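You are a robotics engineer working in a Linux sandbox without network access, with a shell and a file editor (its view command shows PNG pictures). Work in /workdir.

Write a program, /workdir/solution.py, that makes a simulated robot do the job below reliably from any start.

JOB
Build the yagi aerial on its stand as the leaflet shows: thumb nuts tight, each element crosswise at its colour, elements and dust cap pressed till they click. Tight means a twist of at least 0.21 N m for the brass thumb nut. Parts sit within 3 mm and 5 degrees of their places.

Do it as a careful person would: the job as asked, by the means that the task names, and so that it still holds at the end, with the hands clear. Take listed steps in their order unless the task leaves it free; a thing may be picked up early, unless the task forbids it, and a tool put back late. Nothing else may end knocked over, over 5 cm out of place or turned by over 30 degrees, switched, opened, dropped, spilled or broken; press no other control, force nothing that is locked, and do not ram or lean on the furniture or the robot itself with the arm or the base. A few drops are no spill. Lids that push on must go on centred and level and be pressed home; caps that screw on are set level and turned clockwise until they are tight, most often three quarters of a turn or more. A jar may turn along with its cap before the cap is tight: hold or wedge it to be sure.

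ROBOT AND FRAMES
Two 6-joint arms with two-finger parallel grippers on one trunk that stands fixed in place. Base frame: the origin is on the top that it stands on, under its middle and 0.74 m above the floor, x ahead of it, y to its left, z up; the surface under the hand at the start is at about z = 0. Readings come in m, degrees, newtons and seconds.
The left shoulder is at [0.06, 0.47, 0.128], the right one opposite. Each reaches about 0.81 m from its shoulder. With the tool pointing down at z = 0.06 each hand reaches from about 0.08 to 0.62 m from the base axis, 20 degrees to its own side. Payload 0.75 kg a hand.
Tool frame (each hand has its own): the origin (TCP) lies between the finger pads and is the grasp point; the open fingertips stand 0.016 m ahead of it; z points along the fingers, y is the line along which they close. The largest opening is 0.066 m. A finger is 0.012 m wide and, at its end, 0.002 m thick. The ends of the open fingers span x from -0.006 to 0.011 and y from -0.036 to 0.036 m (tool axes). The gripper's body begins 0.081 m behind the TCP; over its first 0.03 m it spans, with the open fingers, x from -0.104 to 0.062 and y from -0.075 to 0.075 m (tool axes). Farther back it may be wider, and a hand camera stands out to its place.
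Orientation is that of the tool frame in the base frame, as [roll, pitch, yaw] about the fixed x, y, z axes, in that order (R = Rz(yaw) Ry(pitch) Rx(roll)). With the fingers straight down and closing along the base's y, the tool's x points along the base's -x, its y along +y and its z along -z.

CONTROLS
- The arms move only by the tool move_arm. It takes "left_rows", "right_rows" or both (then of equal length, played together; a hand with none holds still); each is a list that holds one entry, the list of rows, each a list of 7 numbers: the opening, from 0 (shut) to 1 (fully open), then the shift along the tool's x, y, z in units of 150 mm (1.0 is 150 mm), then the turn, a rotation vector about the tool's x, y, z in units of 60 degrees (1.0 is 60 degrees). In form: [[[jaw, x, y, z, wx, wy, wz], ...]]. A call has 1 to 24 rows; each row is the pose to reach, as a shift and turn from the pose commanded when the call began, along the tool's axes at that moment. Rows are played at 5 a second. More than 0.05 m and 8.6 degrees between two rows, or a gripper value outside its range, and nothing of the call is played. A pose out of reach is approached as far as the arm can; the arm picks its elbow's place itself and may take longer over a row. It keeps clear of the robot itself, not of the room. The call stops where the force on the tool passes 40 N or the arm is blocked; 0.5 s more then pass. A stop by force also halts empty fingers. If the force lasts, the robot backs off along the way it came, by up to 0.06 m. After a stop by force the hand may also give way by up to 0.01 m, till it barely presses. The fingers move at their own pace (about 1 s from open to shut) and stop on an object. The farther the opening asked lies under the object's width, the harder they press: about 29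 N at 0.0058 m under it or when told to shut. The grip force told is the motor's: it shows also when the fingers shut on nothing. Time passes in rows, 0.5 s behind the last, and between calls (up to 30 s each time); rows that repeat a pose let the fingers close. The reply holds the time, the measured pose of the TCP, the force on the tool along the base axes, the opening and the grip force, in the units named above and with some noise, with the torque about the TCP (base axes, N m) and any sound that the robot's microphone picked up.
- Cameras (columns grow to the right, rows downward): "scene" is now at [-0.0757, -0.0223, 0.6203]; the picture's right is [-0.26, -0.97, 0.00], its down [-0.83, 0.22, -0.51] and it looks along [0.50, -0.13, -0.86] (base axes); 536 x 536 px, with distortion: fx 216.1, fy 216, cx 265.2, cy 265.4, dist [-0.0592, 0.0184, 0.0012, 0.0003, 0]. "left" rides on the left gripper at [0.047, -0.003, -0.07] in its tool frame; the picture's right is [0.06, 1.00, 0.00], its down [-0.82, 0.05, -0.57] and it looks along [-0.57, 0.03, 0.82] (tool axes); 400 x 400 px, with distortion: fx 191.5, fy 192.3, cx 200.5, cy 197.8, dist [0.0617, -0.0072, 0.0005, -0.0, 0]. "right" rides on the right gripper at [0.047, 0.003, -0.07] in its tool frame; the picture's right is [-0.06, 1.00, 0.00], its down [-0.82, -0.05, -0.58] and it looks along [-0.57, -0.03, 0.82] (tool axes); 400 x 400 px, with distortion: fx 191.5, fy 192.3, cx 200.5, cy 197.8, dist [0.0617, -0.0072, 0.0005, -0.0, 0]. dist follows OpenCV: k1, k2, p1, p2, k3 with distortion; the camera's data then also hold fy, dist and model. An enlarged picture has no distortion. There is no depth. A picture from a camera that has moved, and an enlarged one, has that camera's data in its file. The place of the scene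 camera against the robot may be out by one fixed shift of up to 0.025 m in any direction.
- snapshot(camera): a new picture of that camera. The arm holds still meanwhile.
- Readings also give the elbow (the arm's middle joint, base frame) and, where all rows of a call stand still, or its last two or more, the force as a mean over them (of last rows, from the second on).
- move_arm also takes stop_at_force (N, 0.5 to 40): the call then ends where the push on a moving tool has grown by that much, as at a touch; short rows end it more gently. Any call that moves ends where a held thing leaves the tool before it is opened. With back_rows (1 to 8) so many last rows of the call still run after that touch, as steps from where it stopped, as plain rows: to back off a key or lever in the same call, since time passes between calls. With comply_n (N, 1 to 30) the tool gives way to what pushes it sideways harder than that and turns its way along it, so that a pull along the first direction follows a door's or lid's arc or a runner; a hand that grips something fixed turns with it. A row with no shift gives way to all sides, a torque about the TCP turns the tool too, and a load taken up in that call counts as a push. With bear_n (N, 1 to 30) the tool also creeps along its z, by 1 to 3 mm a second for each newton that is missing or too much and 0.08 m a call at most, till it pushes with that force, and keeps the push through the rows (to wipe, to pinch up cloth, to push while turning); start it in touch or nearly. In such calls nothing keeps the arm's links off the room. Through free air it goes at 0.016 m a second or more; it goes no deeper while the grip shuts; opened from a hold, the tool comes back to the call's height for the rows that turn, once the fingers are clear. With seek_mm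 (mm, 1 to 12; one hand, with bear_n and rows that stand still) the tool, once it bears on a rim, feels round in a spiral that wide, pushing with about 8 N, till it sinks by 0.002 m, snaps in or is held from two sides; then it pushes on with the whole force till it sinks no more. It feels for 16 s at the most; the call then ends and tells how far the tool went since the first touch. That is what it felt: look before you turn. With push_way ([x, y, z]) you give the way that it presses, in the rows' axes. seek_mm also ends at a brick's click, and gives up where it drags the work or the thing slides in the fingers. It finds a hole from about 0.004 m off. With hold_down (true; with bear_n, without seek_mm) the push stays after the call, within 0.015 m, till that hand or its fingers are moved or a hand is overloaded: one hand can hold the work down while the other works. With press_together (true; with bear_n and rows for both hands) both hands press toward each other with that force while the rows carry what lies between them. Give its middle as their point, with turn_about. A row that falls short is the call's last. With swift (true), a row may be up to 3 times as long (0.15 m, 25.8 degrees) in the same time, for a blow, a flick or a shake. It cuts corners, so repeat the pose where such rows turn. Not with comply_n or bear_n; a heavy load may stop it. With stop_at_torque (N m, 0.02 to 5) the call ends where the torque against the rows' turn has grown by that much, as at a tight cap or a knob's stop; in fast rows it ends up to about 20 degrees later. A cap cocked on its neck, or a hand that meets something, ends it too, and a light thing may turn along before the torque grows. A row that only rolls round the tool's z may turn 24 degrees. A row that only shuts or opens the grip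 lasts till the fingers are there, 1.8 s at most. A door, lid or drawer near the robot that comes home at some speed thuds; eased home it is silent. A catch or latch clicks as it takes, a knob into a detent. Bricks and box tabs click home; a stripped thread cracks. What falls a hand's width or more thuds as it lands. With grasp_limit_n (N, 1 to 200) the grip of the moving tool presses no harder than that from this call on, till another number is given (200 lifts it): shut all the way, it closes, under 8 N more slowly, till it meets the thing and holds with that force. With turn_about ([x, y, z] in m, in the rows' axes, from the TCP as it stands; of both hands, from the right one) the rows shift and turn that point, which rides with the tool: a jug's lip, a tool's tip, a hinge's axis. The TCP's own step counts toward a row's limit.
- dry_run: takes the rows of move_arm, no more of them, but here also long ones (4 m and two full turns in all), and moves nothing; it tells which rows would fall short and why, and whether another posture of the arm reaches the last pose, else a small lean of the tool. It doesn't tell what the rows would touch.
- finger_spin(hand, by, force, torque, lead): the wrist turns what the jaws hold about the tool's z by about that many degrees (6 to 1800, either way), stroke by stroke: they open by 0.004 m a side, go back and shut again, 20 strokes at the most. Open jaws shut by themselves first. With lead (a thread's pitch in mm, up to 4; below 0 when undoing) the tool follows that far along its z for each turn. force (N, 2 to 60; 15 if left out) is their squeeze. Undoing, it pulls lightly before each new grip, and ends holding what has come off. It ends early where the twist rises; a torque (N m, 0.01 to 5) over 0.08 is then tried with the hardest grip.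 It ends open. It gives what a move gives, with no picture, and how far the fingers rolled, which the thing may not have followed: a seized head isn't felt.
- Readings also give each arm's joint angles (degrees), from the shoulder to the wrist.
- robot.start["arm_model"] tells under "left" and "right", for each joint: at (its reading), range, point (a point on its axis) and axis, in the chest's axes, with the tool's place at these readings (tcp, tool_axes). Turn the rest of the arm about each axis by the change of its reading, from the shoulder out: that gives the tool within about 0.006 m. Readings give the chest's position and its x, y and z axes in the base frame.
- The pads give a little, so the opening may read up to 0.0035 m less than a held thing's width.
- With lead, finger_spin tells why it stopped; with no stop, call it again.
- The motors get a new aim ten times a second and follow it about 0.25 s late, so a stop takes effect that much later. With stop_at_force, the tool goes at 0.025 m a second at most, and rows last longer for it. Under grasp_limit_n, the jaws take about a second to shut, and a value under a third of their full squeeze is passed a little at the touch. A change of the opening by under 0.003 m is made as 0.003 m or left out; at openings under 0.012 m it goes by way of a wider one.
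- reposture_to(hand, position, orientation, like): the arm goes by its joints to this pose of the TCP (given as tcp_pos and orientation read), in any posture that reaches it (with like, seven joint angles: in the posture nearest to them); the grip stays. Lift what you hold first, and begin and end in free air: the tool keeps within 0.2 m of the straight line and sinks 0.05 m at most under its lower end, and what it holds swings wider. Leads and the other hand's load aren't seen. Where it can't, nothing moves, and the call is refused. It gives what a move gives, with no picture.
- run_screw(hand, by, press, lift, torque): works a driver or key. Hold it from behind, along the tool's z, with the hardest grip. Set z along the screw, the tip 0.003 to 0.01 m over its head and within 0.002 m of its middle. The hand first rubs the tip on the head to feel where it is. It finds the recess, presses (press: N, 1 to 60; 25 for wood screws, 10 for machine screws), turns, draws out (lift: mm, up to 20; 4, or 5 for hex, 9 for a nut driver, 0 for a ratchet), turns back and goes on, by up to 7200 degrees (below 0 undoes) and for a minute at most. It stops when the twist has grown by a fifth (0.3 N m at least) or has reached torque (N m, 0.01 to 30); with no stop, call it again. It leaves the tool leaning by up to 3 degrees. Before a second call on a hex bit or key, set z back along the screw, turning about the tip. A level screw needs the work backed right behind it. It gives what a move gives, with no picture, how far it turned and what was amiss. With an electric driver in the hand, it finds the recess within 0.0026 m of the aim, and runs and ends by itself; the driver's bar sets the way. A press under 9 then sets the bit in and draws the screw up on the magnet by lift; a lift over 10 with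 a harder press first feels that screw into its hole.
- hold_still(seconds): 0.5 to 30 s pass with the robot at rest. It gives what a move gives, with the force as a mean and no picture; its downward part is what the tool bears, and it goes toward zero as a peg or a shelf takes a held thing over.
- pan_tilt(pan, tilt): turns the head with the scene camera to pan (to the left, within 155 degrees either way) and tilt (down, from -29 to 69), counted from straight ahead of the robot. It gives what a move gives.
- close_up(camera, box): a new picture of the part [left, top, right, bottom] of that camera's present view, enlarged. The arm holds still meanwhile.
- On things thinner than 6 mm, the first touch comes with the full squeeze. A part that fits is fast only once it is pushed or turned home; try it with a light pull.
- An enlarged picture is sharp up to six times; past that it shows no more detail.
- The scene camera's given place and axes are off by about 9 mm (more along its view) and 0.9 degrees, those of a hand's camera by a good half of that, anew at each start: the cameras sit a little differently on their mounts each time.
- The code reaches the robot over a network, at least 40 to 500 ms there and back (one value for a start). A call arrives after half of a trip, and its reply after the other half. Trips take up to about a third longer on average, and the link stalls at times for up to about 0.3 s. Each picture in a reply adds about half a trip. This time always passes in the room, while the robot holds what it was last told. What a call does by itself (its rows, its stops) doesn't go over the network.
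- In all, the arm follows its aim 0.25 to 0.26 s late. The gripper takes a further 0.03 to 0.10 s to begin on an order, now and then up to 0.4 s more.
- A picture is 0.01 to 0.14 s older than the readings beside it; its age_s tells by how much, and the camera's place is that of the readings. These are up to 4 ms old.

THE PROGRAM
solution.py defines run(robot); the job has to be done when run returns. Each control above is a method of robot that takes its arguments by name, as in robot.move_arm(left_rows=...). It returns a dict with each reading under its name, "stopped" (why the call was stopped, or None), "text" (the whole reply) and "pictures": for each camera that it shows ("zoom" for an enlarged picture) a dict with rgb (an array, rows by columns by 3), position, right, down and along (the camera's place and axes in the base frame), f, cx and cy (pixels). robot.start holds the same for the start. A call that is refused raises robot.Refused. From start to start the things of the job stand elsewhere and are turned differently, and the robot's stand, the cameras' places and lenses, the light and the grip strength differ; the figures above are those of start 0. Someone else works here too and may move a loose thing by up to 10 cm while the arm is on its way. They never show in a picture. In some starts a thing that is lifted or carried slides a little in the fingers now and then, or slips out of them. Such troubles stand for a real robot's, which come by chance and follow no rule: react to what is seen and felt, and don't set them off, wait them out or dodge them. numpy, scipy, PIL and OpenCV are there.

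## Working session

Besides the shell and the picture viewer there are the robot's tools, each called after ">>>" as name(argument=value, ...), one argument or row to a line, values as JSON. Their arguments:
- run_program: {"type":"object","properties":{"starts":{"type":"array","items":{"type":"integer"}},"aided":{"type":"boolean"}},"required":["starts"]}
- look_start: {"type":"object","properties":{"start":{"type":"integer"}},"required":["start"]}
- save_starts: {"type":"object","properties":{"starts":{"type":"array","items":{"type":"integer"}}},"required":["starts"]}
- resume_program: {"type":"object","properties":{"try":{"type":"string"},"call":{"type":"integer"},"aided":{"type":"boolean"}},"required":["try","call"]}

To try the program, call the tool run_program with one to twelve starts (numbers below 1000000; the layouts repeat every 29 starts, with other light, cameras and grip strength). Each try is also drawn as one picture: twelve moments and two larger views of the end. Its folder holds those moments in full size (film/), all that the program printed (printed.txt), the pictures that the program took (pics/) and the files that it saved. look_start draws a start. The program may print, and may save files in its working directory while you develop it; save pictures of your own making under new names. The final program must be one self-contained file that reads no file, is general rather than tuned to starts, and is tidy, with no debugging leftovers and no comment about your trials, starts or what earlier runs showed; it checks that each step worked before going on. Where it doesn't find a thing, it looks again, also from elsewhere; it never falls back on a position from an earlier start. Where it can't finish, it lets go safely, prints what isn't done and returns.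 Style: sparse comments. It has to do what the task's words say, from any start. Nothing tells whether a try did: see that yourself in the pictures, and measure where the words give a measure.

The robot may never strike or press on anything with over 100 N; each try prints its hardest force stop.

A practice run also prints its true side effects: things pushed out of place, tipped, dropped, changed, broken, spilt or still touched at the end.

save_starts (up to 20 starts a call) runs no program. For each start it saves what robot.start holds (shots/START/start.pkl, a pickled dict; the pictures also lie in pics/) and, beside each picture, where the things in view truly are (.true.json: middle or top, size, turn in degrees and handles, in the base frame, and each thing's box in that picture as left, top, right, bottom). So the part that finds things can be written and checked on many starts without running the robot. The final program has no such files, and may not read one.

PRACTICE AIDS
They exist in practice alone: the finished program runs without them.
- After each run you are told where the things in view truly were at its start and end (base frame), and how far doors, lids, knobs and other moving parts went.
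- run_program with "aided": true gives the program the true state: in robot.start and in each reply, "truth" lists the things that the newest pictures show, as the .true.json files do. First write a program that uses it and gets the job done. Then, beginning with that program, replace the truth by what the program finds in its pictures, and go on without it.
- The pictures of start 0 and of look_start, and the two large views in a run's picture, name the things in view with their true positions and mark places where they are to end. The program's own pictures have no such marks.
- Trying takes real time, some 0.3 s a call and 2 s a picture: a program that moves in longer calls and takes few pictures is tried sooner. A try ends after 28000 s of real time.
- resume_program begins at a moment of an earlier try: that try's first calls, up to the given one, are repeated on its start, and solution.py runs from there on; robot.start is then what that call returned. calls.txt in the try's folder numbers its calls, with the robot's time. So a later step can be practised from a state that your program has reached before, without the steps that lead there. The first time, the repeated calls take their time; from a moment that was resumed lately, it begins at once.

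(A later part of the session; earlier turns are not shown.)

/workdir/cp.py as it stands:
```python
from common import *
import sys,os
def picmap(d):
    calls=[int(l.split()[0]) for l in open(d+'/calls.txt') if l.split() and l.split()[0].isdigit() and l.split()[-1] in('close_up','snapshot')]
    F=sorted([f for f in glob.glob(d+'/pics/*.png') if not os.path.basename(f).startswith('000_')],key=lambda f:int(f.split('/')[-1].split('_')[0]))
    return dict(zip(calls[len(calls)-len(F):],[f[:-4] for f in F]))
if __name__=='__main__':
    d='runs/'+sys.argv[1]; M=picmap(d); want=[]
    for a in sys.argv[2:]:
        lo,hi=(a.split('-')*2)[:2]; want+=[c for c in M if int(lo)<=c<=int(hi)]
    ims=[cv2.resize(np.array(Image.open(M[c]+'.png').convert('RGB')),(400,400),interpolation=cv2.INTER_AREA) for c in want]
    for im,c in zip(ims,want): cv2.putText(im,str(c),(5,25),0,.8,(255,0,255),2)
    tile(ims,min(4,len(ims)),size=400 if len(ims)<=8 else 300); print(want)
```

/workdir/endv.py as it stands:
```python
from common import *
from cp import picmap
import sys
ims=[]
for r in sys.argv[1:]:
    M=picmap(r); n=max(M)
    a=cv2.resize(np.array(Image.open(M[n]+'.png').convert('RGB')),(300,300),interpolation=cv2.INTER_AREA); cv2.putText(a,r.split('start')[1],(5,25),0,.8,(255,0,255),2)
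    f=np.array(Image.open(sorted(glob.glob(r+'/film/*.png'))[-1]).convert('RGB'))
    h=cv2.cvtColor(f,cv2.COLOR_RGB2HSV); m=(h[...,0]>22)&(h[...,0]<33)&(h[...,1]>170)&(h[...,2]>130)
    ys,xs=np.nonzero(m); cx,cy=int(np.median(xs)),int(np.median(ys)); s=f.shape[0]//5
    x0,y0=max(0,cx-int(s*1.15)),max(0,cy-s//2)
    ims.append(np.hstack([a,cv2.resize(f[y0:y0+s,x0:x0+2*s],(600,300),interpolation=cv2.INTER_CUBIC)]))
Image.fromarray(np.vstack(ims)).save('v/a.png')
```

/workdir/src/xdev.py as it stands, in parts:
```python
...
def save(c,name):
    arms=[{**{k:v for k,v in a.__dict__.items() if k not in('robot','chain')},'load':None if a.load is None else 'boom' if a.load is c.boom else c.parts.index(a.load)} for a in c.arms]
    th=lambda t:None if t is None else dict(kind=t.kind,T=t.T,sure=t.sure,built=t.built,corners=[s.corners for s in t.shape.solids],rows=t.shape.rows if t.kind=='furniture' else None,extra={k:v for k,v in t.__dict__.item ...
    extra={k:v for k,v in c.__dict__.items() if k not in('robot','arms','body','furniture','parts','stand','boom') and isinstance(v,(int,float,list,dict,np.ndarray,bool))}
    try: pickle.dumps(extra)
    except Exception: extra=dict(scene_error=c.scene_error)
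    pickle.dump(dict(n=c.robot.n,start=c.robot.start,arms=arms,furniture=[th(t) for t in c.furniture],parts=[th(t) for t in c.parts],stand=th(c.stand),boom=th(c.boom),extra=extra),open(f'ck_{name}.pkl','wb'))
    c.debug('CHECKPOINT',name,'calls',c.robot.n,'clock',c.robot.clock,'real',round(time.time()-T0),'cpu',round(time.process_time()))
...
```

View /workdir/v/a.png

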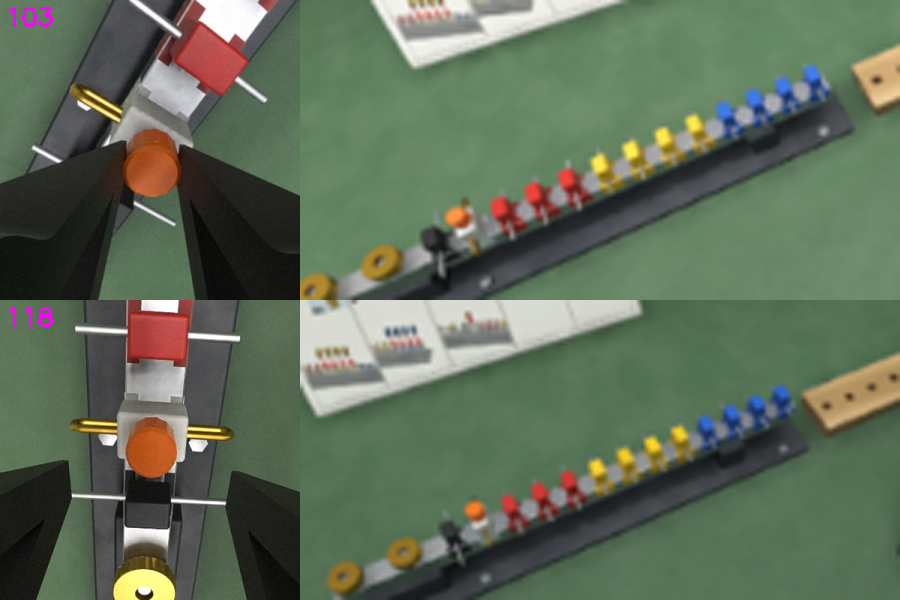

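>>> run_program(
  starts=[106,109,115,117,119,121,124,126],
  aided=false,
)

```text
start 106: the program ran to its end; ended at 1750 s after 1051 calls; force stops 0; side effects: none; picture: runs/053_start106/film.png
truly, at the start (base frame, m): aerial boom middle [0.319, 0.069, 0.01], turned -89.0 degrees; brass thumb nut middle [0.409, 0.212, 0.008], turned 2.0 degrees; brass thumb nut middle [0.443, 0.287, 0.008], turned 114.0 degrees; black reflector middle [0.18, 0.589, 0.006], turned -162.0 degrees; white dipole middle [0.415, 0.565, 0.008], turned 108.0 degrees; red director middle [0.07, 0.194, 0.006], turned 80.0 degrees; red director middle [0.425, 0.468, 0.006], turned -109.0 degrees; red director middle [0.146, -0.073, 0.006], turned 55.0 degrees; yellow director middle [0.404, 0.355, 0.006], turned -73.0 degrees; yellow director middle [0.219, 0.019, 0.014], turned 76.0 degrees; yellow director middle [0.347, -0.349, 0.006], turned 105.0 degrees; yellow director middle [0.049, -0.306, 0.006], turned -4.0 degrees; blue director middle [0.172, 0.125, 0.006], turned 120.0 degrees; blue director middle [0.363, -0.24, 0.006], turned -63.0 degrees; blue director middle [0.191, -0.186, 0.007], turned 165.0 degrees; blue director middle [0.247, -0.523, 0.006], turned 176.0 degrees
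truly, at the end (base frame, m): aerial boom middle [0.241, 0.05, 0.05], turned -90.0 degrees; brass thumb nut middle [0.24, 0.278, 0.068], turned -58.0 degrees; brass thumb nut middle [0.24, 0.223, 0.068], turned 4.0 degrees; black reflector middle [0.24, 0.178, 0.065], turned -89.0 degrees; white dipole middle [0.24, 0.148, 0.07], turned -89.0 degrees; red director middle [0.24, 0.088, 0.065], turned -89.0 degrees; red director middle [0.24, 0.058, 0.065], turned -90.0 degrees; red director middle [0.24, 0.118, 0.065], turned -90.0 degrees; yellow director middle [0.241, -0.002, 0.065], turned -89.0 degrees; yellow director middle [0.241, 0.028, 0.065], turned -89.0 degrees; yellow director middle [0.241, -0.062, 0.065], turned -89.0 degrees; yellow director middle [0.241, -0.032, 0.065], turned -89.0 degrees; blue director middle [0.241, -0.152, 0.065], turned -89.0 degrees; blue director middle [0.241, -0.122, 0.065], turned -89.0 degrees; blue director middle [0.241, -0.092, 0.065], turned -89.0 degrees; blue director middle [0.241, -0.182, 0.065], turned -90.0 degrees
0 s: find the stand
154 s: clear the stand
190 s: put the boom on the studs
268 s: straighten the boom
292 s: clear the bench beside the boom
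292 s: tighten thumb nut 1
  the thumb nut bears 0.37 N m
459 s: tighten thumb nut 2
  the thumb nut bears 0.33 N m
613 s: press in element 1 (black)
695 s: press in element 2 (white)
784 s: press in element 3 (red)
854 s: press in element 4 (red)
966 s: press in element 5 (red)
1069 s: press in element 6 (yellow)
1134 s: press in element 7 (yellow)
1221 s: press in element 8 (yellow)
1321 s: press in element 9 (yellow)
1374 s: press in element 10 (blue)
1449 s: press in element 11 (blue)
1512 s: press in element 12 (blue)
1607 s: press in element 13 (blue)
1650 s: press on the dust cap
1745 s: take the hands clear
The aerial is built.

start 109: the program ran to its end; ended at 1956 s after 1063 calls; force stops 0; side effects: none; picture: runs/053_start109/film.png
truly, at the start (base frame, m): aerial boom middle [0.433, -0.015, 0.01], turned -81.0 degrees; brass thumb nut middle [0.428, 0.381, 0.008], turned 19.0 degrees; brass thumb nut middle [0.464, 0.468, 0.008], turned 176.0 degrees; black reflector middle [0.332, 0.684, 0.006], turned 134.0 degrees; white dipole middle [0.284, 0.176, 0.016], turned -136.0 degrees; red director middle [0.246, 0.323, 0.01], turned 172.0 degrees; red director middle [0.095, 0.136, 0.006], turned -80.0 degrees; red director middle [0.402, -0.491, 0.006], turned 174.0 degrees; yellow director middle [0.346, 0.303, 0.006], turned -40.0 degrees; yellow director middle [0.173, 0.137, 0.006], turned -5.0 degrees; yellow director middle [0.194, -0.416, 0.006], turned -142.0 degrees; yellow director middle [0.253, -0.502, 0.006], turned -109.0 degrees; blue director middle [0.211, 0.45, 0.006], turned -106.0 degrees; blue director middle [0.147, -0.329, 0.006], turned 50.0 degrees; blue director middle [0.241, -0.045, 0.009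], turned -180.0 degrees; blue director middle [0.127, -0.234, 0.006], turned -103.0 degrees
truly, at the end (base frame, m): aerial boom middle [0.29, 0.101, 0.05], turned -90.0 degrees; brass thumb nut middle [0.29, 0.328, 0.068], turned -114.0 degrees; brass thumb nut middle [0.29, 0.273, 0.068], turned 153.0 degrees; black reflector middle [0.29, 0.229, 0.065], turned -88.0 degrees; white dipole middle [0.29, 0.199, 0.07], turned -90.0 degrees; red director middle [0.29, 0.169, 0.065], turned -90.0 degrees; red director middle [0.29, 0.139, 0.065], turned -88.0 degrees; red director middle [0.29, 0.109, 0.065], turned -88.0 degrees; yellow director middle [0.29, 0.049, 0.065], turned -88.0 degrees; yellow director middle [0.29, 0.079, 0.065], turned -90.0 degrees; yellow director middle [0.29, 0.019, 0.065], turned -90.0 degrees; yellow director middle [0.29, -0.011, 0.065], turned -89.0 degrees; blue director middle [0.291, -0.131, 0.065], turned -89.0 degrees; blue director middle [0.29, -0.101, 0.065], turned -88.0 degrees; blue director middle [0.29, -0.041, 0.065], turned -88.0 degrees; blue director middle [0.29, -0.071, 0.065], turned -88.0 degrees
0 s: find the stand
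181 s: clear the stand
233 s: put the boom on the studs
300 s: straighten the boom
327 s: clear the bench beside the boom
327 s: tighten thumb nut 1
  the thumb nut bears 0.38 N m
511 s: tighten thumb nut 2
  mishap at 529 s: the nut part is not where it was
  the thumb nut bears 0.33 N m
686 s: press in element 1 (black)
758 s: press in element 2 (white)
852 s: press in element 3 (red)
954 s: press in element 4 (red)
1070 s: press in element 5 (red)
1125 s: press in element 6 (yellow)
1248 s: press in element 7 (yellow)
1376 s: press in element 8 (yellow)
1457 s: press in element 9 (yellow)
1557 s: press in element 10 (blue)
1649 s: press in element 11 (blue)
1708 s: press in element 12 (blue)
1789 s: press in element 13 (blue)
1904 s: press on the dust cap
1951 s: take the hands clear
The aerial is built.

start 115: the program ran to its end; ended at 2074 s after 1247 calls; force stops 0; side effects: none; picture: runs/053_start115/film.png
truly, at the start (base frame, m): aerial boom middle [0.435, -0.029, 0.01], turned -100.0 degrees; brass thumb nut middle [0.493, 0.285, 0.008], turned 32.0 degrees; brass thumb nut middle [0.41, 0.272, 0.008], turned -11.0 degrees; black reflector middle [0.123, 0.338, 0.006], turned -28.0 degrees; white dipole middle [0.332, 0.241, 0.014], turned 0.0 degrees; red director middle [0.154, 0.19, 0.006], turned 92.0 degrees; red director middle [0.319, 0.002, 0.014], turned 9.0 degrees; red director middle [0.457, -0.359, 0.006], turned -119.0 degrees; yellow director middle [0.348, 0.16, 0.006], turned 156.0 degrees; yellow director middle [0.358, -0.313, 0.006], turned -89.0 degrees; yellow director middle [0.436, -0.568, 0.006], turned 33.0 degrees; yellow director middle [0.186, -0.418, 0.006], turned -109.0 degrees; blue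 director middle [0.186, -0.017, 0.006], turned -167.0 degrees; blue director middle [0.288, -0.102, 0.014], turned 171.0 degrees; blue director middle [0.383, -0.433, 0.006], turned -69.0 degrees; blue director middle [0.343, -0.23, 0.009], turned 4.0 degrees
truly, at the end (base frame, m): aerial boom middle [0.29, -0.001, 0.05], turned -90.0 degrees; brass thumb nut middle [0.29, 0.173, 0.068], turned -87.0 degrees; brass thumb nut middle [0.29, 0.228, 0.068], turned -155.0 degrees; black reflector middle [0.29, 0.127, 0.065], turned -87.0 degrees; white dipole middle [0.29, 0.097, 0.07], turned -90.0 degrees; red director middle [0.29, 0.037, 0.065], turned -87.0 degrees; red director middle [0.29, 0.067, 0.065], turned -89.0 degrees; red director middle [0.29, 0.007, 0.065], turned -89.0 degrees; yellow director middle [0.29, -0.023, 0.065], turned -90.0 degrees; yellow director middle [0.29, -0.053, 0.065], turned -88.0 degrees; yellow director middle [0.29, -0.113, 0.065], turned -89.0 degrees; yellow director middle [0.29, -0.083, 0.065], turned -89.0 degrees; blue director middle [0.29, -0.203, 0.065], turned -91.0 degrees; blue director middle [0.29, -0.173, 0.065], turned -89.0 degrees; blue director middle [0.29, -0.233, 0.065], turned -90.0 degrees; blue director middle [0.29, -0.143, 0.065], turned -88.0 degrees
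0 s: find the stand
164 s: clear the stand
223 s: put the boom on the studs
306 s: straighten the boom
330 s: clear the bench beside the boom
330 s: tighten thumb nut 1
  the thumb nut bears 0.36 N m
510 s: tighten thumb nut 2
  mishap at 541 s: the fingers do not get round the nut part
  the thumb nut bears 0.32 N m
731 s: press in element 1 (black)
883 s: press in element 2 (white)
  mishap at 899 s: the fingers do not get round the white part
997 s: press in element 3 (red)
  mishap at 1058 s: the fingers do not get round the red part
1164 s: press in element 4 (red)
1245 s: press in element 5 (red)
  mishap at 1255 s: the red part is not where it was
1328 s: press in element 6 (yellow)
1484 s: press in element 7 (yellow)
1575 s: press in element 8 (yellow)
1668 s: press in element 9 (yellow)
1717 s: press in element 10 (blue)
1804 s: press in element 11 (blue)
1859 s: press in element 12 (blue)
1976 s: press in element 13 (blue)
2025 s: press on the dust cap
2069 s: take the hands clear
The aerial is built.

start 117: the program ran to its end; ended at 1566 s after 1031 calls; force stops 0; side effects: none; picture: runs/053_start117/film.png
truly, at the start (base frame, m): aerial boom middle [0.378, 0.154, 0.01], turned -93.0 degrees; brass thumb nut middle [0.59, 0.279, 0.008], turned -62.0 degrees; brass thumb nut middle [0.498, 0.361, 0.008], turned -172.0 degrees; black reflector middle [0.158, 0.598, 0.006], turned -76.0 degrees; white dipole middle [0.162, 0.323, 0.008], turned -70.0 degrees; red director middle [0.208, 0.415, 0.006], turned 176.0 degrees; red director middle [0.234, 0.693, 0.006], turned 52.0 degrees; red director middle [0.32, -0.168, 0.009], turned 89.0 degrees; yellow director middle [0.47, 0.429, 0.006], turned 30.0 degrees; yellow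 director middle [0.166, 0.137, 0.006], turned -71.0 degrees; yellow director middle [0.366, -0.38, 0.006], turned 125.0 degrees; yellow director middle [0.208, -0.182, 0.006], turned -28.0 degrees; blue director middle [0.371, 0.616, 0.006], turned -164.0 degrees; blue director middle [0.395, -0.193, 0.006], turned 93.0 degrees; blue director middle [0.195, -0.432, 0.006], turned 70.0 degrees; blue director middle [0.401, -0.291, 0.006], turned 29.0 degrees
truly, at the end (base frame, m): aerial boom middle [0.29, 0.099, 0.05], turned -90.0 degrees; brass thumb nut middle [0.29, 0.273, 0.068], turned 2.0 degrees; brass thumb nut middle [0.29, 0.328, 0.068], turned 72.0 degrees; black reflector middle [0.29, 0.227, 0.065], turned -89.0 degrees; white dipole middle [0.29, 0.197, 0.07], turned -90.0 degrees; red director middle [0.29, 0.167, 0.065], turned -90.0 degrees; red director middle [0.29, 0.107, 0.065], turned -89.0 degrees; red director middle [0.29, 0.137, 0.065], turned 90.0 degrees; yellow director middle [0.29, 0.017, 0.065], turned -89.0 degrees; yellow director middle [0.29, 0.077, 0.065], turned -90.0 degrees; yellow director middle [0.29, -0.013, 0.065], turned -89.0 degrees; yellow director middle [0.29, 0.047, 0.065], turned -89.0 degrees; blue director middle [0.29, -0.133, 0.065], turned -89.0 degrees; blue director middle [0.29, -0.043, 0.065], turned -90.0 degrees; blue director middle [0.29, -0.103, 0.065], turned -89.0 degrees; blue director middle [0.29, -0.073, 0.065], turned -89.0 degrees
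0 s: find the stand
135 s: clear the stand
166 s: put the boom on the studs
230 s: straighten the boom
241 s: clear the bench beside the boom
271 s: tighten thumb nut 1
  the thumb nut bears 0.32 N m
437 s: tighten thumb nut 2
  the thumb nut bears 0.38 N m
620 s: press in element 1 (black)
670 s: press in element 2 (white)
732 s: press in element 3 (red)
796 s: press in element 4 (red)
862 s: press in element 5 (red)
  mishap at 870 s: the red part is not where it was
948 s: press in element 6 (yellow)
1060 s: press in element 7 (yellow)
1106 s: press in element 8 (yellow)
1190 s: press in element 9 (yellow)
1231 s: press in element 10 (blue)
1282 s: press in element 11 (blue)
1343 s: press in element 12 (blue)
1423 s: press in element 13 (blue)
1510 s: press on the dust cap
1562 s: take the hands clear
The aerial is built.

start 119: the program ran to its end; ended at 1514 s after 1058 calls; force stops 0; side effects: none; picture: runs/053_start119/film.png
truly, at the start (base frame, m): aerial boom middle [0.377, 0.036, 0.01], turned -88.0 degrees; brass thumb nut middle [0.479, 0.398, 0.008], turned -97.0 degrees; brass thumb nut middle [0.367, 0.427, 0.008], turned -92.0 degrees; black reflector middle [0.157, 0.602, 0.006], turned 47.0 degrees; white dipole middle [0.154, 0.132, 0.008], turned -21.0 degrees; red director middle [0.452, 0.591, 0.006], turned 63.0 degrees; red director middle [0.486, 0.136, 0.006], turned -89.0 degrees; red director middle [0.436, -0.266, 0.006], turned -122.0 degrees; yellow director middle [0.362, 0.529, 0.006], turned 15.0 degrees; yellow director middle [0.422, -0.366, 0.006], turned -91.0 degrees; yellow director middle [0.416, -0.485, 0.006], turned -86.0 degrees; yellow director middle [0.121, -0.326, 0.006], turned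 -162.0 degrees; blue director middle [0.296, 0.1, 0.014], turned -165.0 degrees; blue director middle [0.182, -0.119, 0.006], turned 131.0 degrees; blue director middle [0.291, 0.004, 0.014], turned -139.0 degrees; blue director middle [0.116, -0.234, 0.006], turned 130.0 degrees
truly, at the end (base frame, m): aerial boom middle [0.29, 0.1, 0.05], turned -90.0 degrees; brass thumb nut middle [0.29, 0.273, 0.068], turned 125.0 degrees; brass thumb nut middle [0.29, 0.328, 0.068], turned 138.0 degrees; black reflector middle [0.29, 0.228, 0.065], turned -89.0 degrees; white dipole middle [0.29, 0.198, 0.07], turned -91.0 degrees; red director middle [0.29, 0.108, 0.065], turned -90.0 degrees; red director middle [0.29, 0.168, 0.065], turned -90.0 degrees; red director middle [0.29, 0.138, 0.065], turned -87.0 degrees; yellow director middle [0.29, 0.018, 0.065], turned -89.0 degrees; yellow director middle [0.29, 0.048, 0.065], turned -90.0 degrees; yellow director middle [0.291, -0.012, 0.065], turned -89.0 degrees; yellow director middle [0.29, 0.078, 0.065], turned -91.0 degrees; blue director middle [0.291, -0.132, 0.065], turned -89.0 degrees; blue director middle [0.291, -0.072, 0.065], turned -89.0 degrees; blue director middle [0.291, -0.042, 0.065], turned -91.0 degrees; blue director middle [0.291, -0.102, 0.065], turned -90.0 degrees
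0 s: find the stand
138 s: clear the stand
244 s: put the boom on the studs
303 s: straighten the boom
313 s: clear the bench beside the boom
313 s: tighten thumb nut 1
  the thumb nut bears 0.32 N m
454 s: tighten thumb nut 2
  the thumb nut bears 0.33 N m
593 s: press in element 1 (black)
682 s: press in element 2 (white)
742 s: press in element 3 (red)
776 s: press in element 4 (red)
  mishap at 799 s: the fingers do not get round the red part
875 s: press in element 5 (red)
969 s: press in element 6 (yellow)
1043 s: press in element 7 (yellow)
1114 s: press in element 8 (yellow)
1203 s: press in element 9 (yellow)
1262 s: press in element 10 (blue)
1317 s: press in element 11 (blue)
1383 s: press in element 12 (blue)
1428 s: press in element 13 (blue)
1473 s: press on the dust cap
1510 s: take the hands clear
The aerial is built.

start 121: the program ran to its end; ended at 1738 s after 1071 calls; force stops 0; side effects: none; picture: runs/053_start121/film.png
truly, at the start (base frame, m): aerial boom middle [0.39, 0.1, 0.01], turned -90.0 degrees; brass thumb nut middle [0.526, 0.405, 0.008], turned -9.0 degrees; brass thumb nut middle [0.582, 0.389, 0.008], turned 55.0 degrees; black reflector middle [0.399, 0.465, 0.006], turned 110.0 degrees; white dipole middle [0.469, 0.142, 0.008], turned 17.0 degrees; red director middle [0.186, 0.344, 0.006], turned 89.0 degrees; red director middle [0.24, 0.296, 0.009], turned -178.0 degrees; red director middle [0.241, -0.199, 0.006], turned 167.0 degrees; yellow director middle [0.257, 0.658, 0.006], turned 113.0 degrees; yellow director middle [0.138, -0.066, 0.006], turned 159.0 degrees; yellow director middle [0.495, -0.106, 0.006], turned -43.0 degrees; yellow director middle [0.336, -0.012, 0.008],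 turned 0.0 degrees; blue director middle [0.175, 0.096, 0.006], turned 21.0 degrees; blue director middle [0.292, 0.126, 0.014], turned 87.0 degrees; blue director middle [0.168, -0.249, 0.006], turned -75.0 degrees; blue director middle [0.226, -0.407, 0.006], turned 29.0 degrees
truly, at the end (base frame, m): aerial boom middle [0.29, 0.1, 0.05], turned -90.0 degrees; brass thumb nut middle [0.29, 0.328, 0.068], turned 122.0 degrees; brass thumb nut middle [0.29, 0.273, 0.068], turned 77.0 degrees; black reflector middle [0.29, 0.228, 0.065], turned -90.0 degrees; white dipole middle [0.29, 0.198, 0.07], turned -89.0 degrees; red director middle [0.29, 0.138, 0.065], turned -89.0 degrees; red director middle [0.29, 0.168, 0.065], turned -90.0 degrees; red director middle [0.29, 0.108, 0.065], turned -87.0 degrees; yellow director middle [0.29, -0.012, 0.065], turned -89.0 degrees; yellow director middle [0.29, 0.048, 0.065], turned -89.0 degrees; yellow director middle [0.29, 0.018, 0.065], turned -93.0 degrees; yellow director middle [0.29, 0.078, 0.065], turned -91.0 degrees; blue director middle [0.29, -0.042, 0.065], turned -90.0 degrees; blue director middle [0.29, -0.102, 0.065], turned -89.0 degrees; blue director middle [0.29, -0.072, 0.065], turned -89.0 degrees; blue director middle [0.29, -0.132, 0.065], turned -89.0 degrees
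0 s: find the stand
164 s: clear the stand
223 s: put the boom on the studs
272 s: straighten the boom
283 s: clear the bench beside the boom
283 s: tighten thumb nut 1
  the thumb nut bears 0.34 N m
456 s: tighten thumb nut 2
  the thumb nut bears 0.33 N m
624 s: press in element 1 (black)
665 s: press in element 2 (white)
742 s: press in element 3 (red)
  mishap at 765 s: the fingers do not get round the red part
845 s: press in element 4 (red)
  mishap at 854 s: the red part is not where it was
960 s: press in element 5 (red)
1030 s: press in element 6 (yellow)
1133 s: press in element 7 (yellow)
1236 s: press in element 8 (yellow)
1316 s: press in element 9 (yellow)
1410 s: press in element 10 (blue)
1492 s: press in element 11 (blue)
1532 s: press in element 12 (blue)
1600 s: press in element 13 (blue)
1669 s: press on the dust cap
1733 s: take the hands clear
The aerial is built.

start 124: the program ran to its end; ended at 1972 s after 1084 calls; force stops 0; side effects: none; picture: runs/053_start124/film.png
truly, at the start (base frame, m): aerial boom middle [0.361, 0.069, 0.01], turned 91.0 degrees; brass thumb nut middle [0.477, 0.375, 0.008], turned -104.0 degrees; brass thumb nut middle [0.417, 0.251, 0.008], turned -177.0 degrees; black reflector middle [0.489, 0.451, 0.006], turned -9.0 degrees; white dipole middle [0.239, 0.189, 0.012], turned 130.0 degrees; red director middle [0.312, 0.554, 0.006], turned -7.0 degrees; red director middle [0.149, 0.046, 0.006], turned 136.0 degrees; red director middle [0.272, -0.538, 0.006], turned 91.0 degrees; yellow director middle [0.184, 0.319, 0.006], turned 70.0 degrees; yellow director middle [0.225, -0.044, 0.006], turned 66.0 degrees; yellow director middle [0.131, -0.352, 0.006], turned 71.0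 degrees; blue director middle [0.499, 0.311, 0.006], turned 173.0 degrees; blue director middle [0.253, -0.163, 0.014], turned 180.0 degrees; blue director middle [0.415, -0.336, 0.006], turned -150.0 degrees; orange dust cap middle [0.363, 0.404, 0.007], turned -16.0 degrees; left element block middle [0.29, 0.385, 0.01], turned -90.0 degrees
truly, at the end (base frame, m): aerial boom middle [0.29, 0.0, 0.05], turned -90.0 degrees; brass thumb nut middle [0.29, 0.173, 0.068], turned -98.0 degrees; brass thumb nut middle [0.29, 0.228, 0.068], turned 23.0 degrees; black reflector middle [0.29, 0.128, 0.065], turned -91.0 degrees; white dipole middle [0.29, 0.098, 0.07], turned -88.0 degrees; red director middle [0.29, 0.038, 0.065], turned -90.0 degrees; red director middle [0.29, 0.068, 0.065], turned -89.0 degrees; red director middle [0.29, 0.008, 0.065], turned -89.0 degrees; yellow director middle [0.29, -0.052, 0.065], turned -88.0 degrees; yellow director middle [0.29, -0.022, 0.065], turned -89.0 degrees; yellow director middle [0.29, -0.112, 0.065], turned -90.0 degrees; yellow director middle [0.29, -0.082, 0.065], turned -88.0 degrees; blue director middle [0.29, -0.232, 0.065], turned -87.0 degrees; blue director middle [0.29, -0.142, 0.065], turned -88.0 degrees; blue director middle [0.29, -0.202, 0.065], turned -89.0 degrees; blue director middle [0.29, -0.172, 0.065], turned -90.0 degrees
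0 s: find the stand
174 s: clear the stand
221 s: put the boom on the studs
307 s: straighten the boom
317 s: clear the bench beside the boom
317 s: tighten thumb nut 1
  the thumb nut bears 0.31 N m
498 s: tighten thumb nut 2
  the thumb nut bears 0.36 N m
692 s: press in element 1 (black)
829 s: press in element 2 (white)
934 s: press in element 3 (red)
1049 s: press in element 4 (red)
1166 s: press in element 5 (red)
1235 s: press in element 6 (yellow)
1326 s: press in element 7 (yellow)
1432 s: press in element 8 (yellow)
1528 s: press in element 9 (yellow)
1605 s: press in element 10 (blue)
1700 s: press in element 11 (blue)
1737 s: press in element 12 (blue)
1779 s: press in element 13 (blue)
1900 s: press on the dust cap
1966 s: take the hands clear
The aerial is built.

start 126: the program ran to its end; ended at 1696 s after 1139 calls; force stops 0; side effects: none; picture: runs/053_start126/film.png
truly, at the start (base frame, m): aerial boom middle [0.401, -0.104, 0.01], turned -88.0 degrees; brass thumb nut middle [0.476, 0.133, 0.008], turned -116.0 degrees; brass thumb nut middle [0.41, 0.245, 0.008], turned -179.0 degrees; black reflector middle [0.229, 0.161, 0.006], turned -158.0 degrees; white dipole middle [0.318, -0.001, 0.016], turned -5.0 degrees; red director middle [0.22, 0.429, 0.006], turned -1.0 degrees; red director middle [0.418, 0.312, 0.006], turned -142.0 degrees; red director middle [0.235, -0.508, 0.006], turned -48.0 degrees; yellow director middle [0.371, 0.412, 0.006], turned -45.0 degrees; yellow director middle [0.477, -0.186, 0.006], turned 43.0 degrees; yellow director middle [0.433, -0.451, 0.006], turned -87.0 degrees; yellow director middle [0.08, -0.297, 0.006], turned -135.0 degrees; blue director middle [0.349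, 0.237, 0.006], turned 58.0 degrees; blue director middle [0.277, -0.362, 0.011], turned -90.0 degrees; blue director middle [0.231, -0.195, 0.006], turned -72.0 degrees; blue director middle [0.136, -0.156, 0.006], turned -25.0 degrees
truly, at the end (base frame, m): aerial boom middle [0.29, -0.099, 0.05], turned -90.0 degrees; brass thumb nut middle [0.29, 0.073, 0.068], turned 173.0 degrees; brass thumb nut middle [0.29, 0.128, 0.068], turned 22.0 degrees; black reflector middle [0.29, 0.029, 0.065], turned -88.0 degrees; white dipole middle [0.29, -0.001, 0.07], turned -88.0 degrees; red director middle [0.29, -0.091, 0.065], turned -89.0 degrees; red director middle [0.29, -0.031, 0.065], turned -88.0 degrees; red director middle [0.29, -0.061, 0.065], turned -90.0 degrees; yellow director middle [0.29, -0.211, 0.065], turned -89.0 degrees; yellow director middle [0.29, -0.121, 0.065], turned -89.0 degrees; yellow director middle [0.29, -0.181, 0.065], turned -89.0 degrees; yellow director middle [0.29, -0.151, 0.065], turned -89.0 degrees; blue director middle [0.291, -0.331, 0.065], turned -90.0 degrees; blue director middle [0.29, -0.271, 0.065], turned -90.0 degrees; blue director middle [0.29, -0.241, 0.065], turned -89.0 degrees; blue director middle [0.291, -0.301, 0.065], turned -91.0 degrees
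0 s: find the stand
142 s: clear the stand
191 s: put the boom on the studs
250 s: straighten the boom
272 s: clear the bench beside the boom
272 s: tighten thumb nut 1
  the thumb nut bears 0.32 N m
423 s: tighten thumb nut 2
  the thumb nut bears 0.34 N m
573 s: press in element 1 (black)
700 s: press in element 2 (white)
  mishap at 723 s: no free way for the right arm
793 s: press in element 3 (red)
899 s: press in element 4 (red)
  mishap at 922 s: the fingers do not get round the red part
1001 s: press in element 5 (red)
1083 s: press in element 6 (yellow)
1149 s: press in element 7 (yellow)
1191 s: press in element 8 (yellow)
1232 s: press in element 9 (yellow)
  mishap at 1283 s: a pose is out of reach
1348 s: press in element 10 (blue)
1432 s: press in element 11 (blue)
1468 s: press in element 12 (blue)
1549 s: press in element 13 (blue)
1630 s: press on the dust cap
1689 s: take the hands clear
The aerial is built.
```

```bash
cd /workdir; python3 endv.py runs/053_*; python3 -c "
from PIL import Image; import numpy as np
a=np.array(Image.open('v/a.png')); Image.fromarray(np.hstack([a[:1200],a[1200:]])).save('v/a.png')"; cmp solution.py runs/053_start106/solution.py && echo same; grep -n -i -E "open\(|pickle|truth|debug|import |#|trial|start [0-9]" solution.py; grep -n "print(" solution.py; cat runs/05[23]_*/printed.txt | grep -o "mishap.*" | sed 's/mishap at [0-9]* s: //; s/stopped in row [0-9]* //' | sed -E 's/(nut|red|white|yellow|blue|black) part/X part/' | sort | uniq -c | sort -rn; cat runs/05[23]_*/printed.txt | grep bears | awk '{print $5}' | sort | sed -n '1p;$p'
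```

```text
same
6:import contextlib
7:import copy
8:import functools
9:import itertools
10:import math
11:import re
13:import cv2
14:import numpy as np
15:from scipy.spatial import ConvexHull
16:from scipy.spatial.transform import Rotation
2159:                print('  the thumb nut bears %.2f N m' % twist)
2346:                print('  mishap at %.0f s: %s' % (self.clock(), why))
2356:        print('%.0f s: %s' % (job.clock(), name))
2360:            print('Stopped: %s. Not done: %s.' % (why, '; '.join(name for name, _ in steps[k:])))
2362:    print('The aerial is built.')
      7 the fingers do not get round the X part
      6 the X part is not where it was
      3 a pose is out of reach
      2 (right hand): the held thing left the tool; the commanded pose is now the measured one
      1 the boom has slipped
      1 no way to move the X part
      1 no free way for the right arm
0.31
0.39
```

View /workdir/v/a.png

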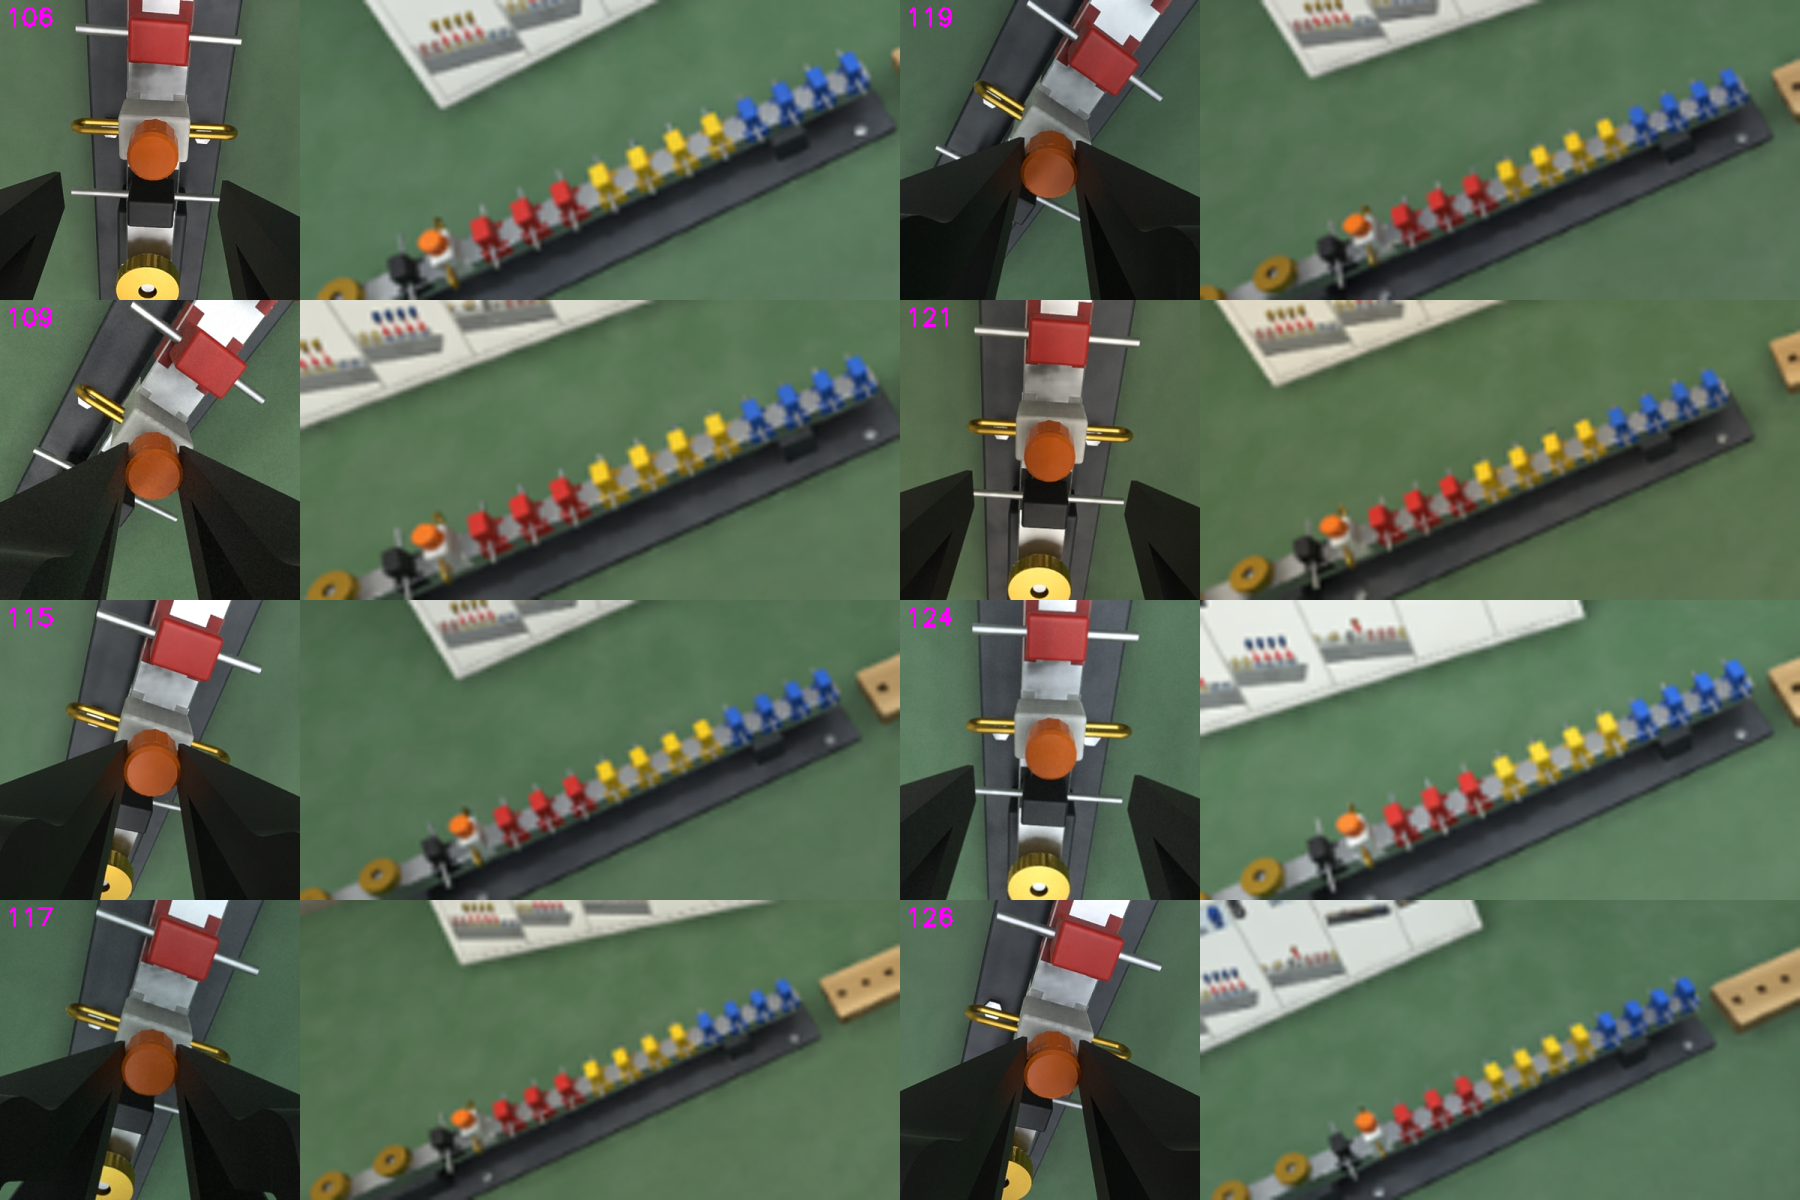

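```bash
cd /workdir && cmp solution.py final_052.py && echo "identical to tested build" && python3 -m py_compile solution.py && echo compiles && wc -l solution.py && grep -nE "truth|open\(|pickle|imwrite|np\.load|np\.save|\.save\(" solution.py | head; grep -n "^import\|^from" solution.py
```

```text
identical to tested build
compiles
2362 solution.py
6:import contextlib
7:import copy
8:import functools
9:import itertools
10:import math
11:import re
13:import cv2
14:import numpy as np
15:from scipy.spatial import ConvexHull
16:from scipy.spatial.transform import Rotation
```

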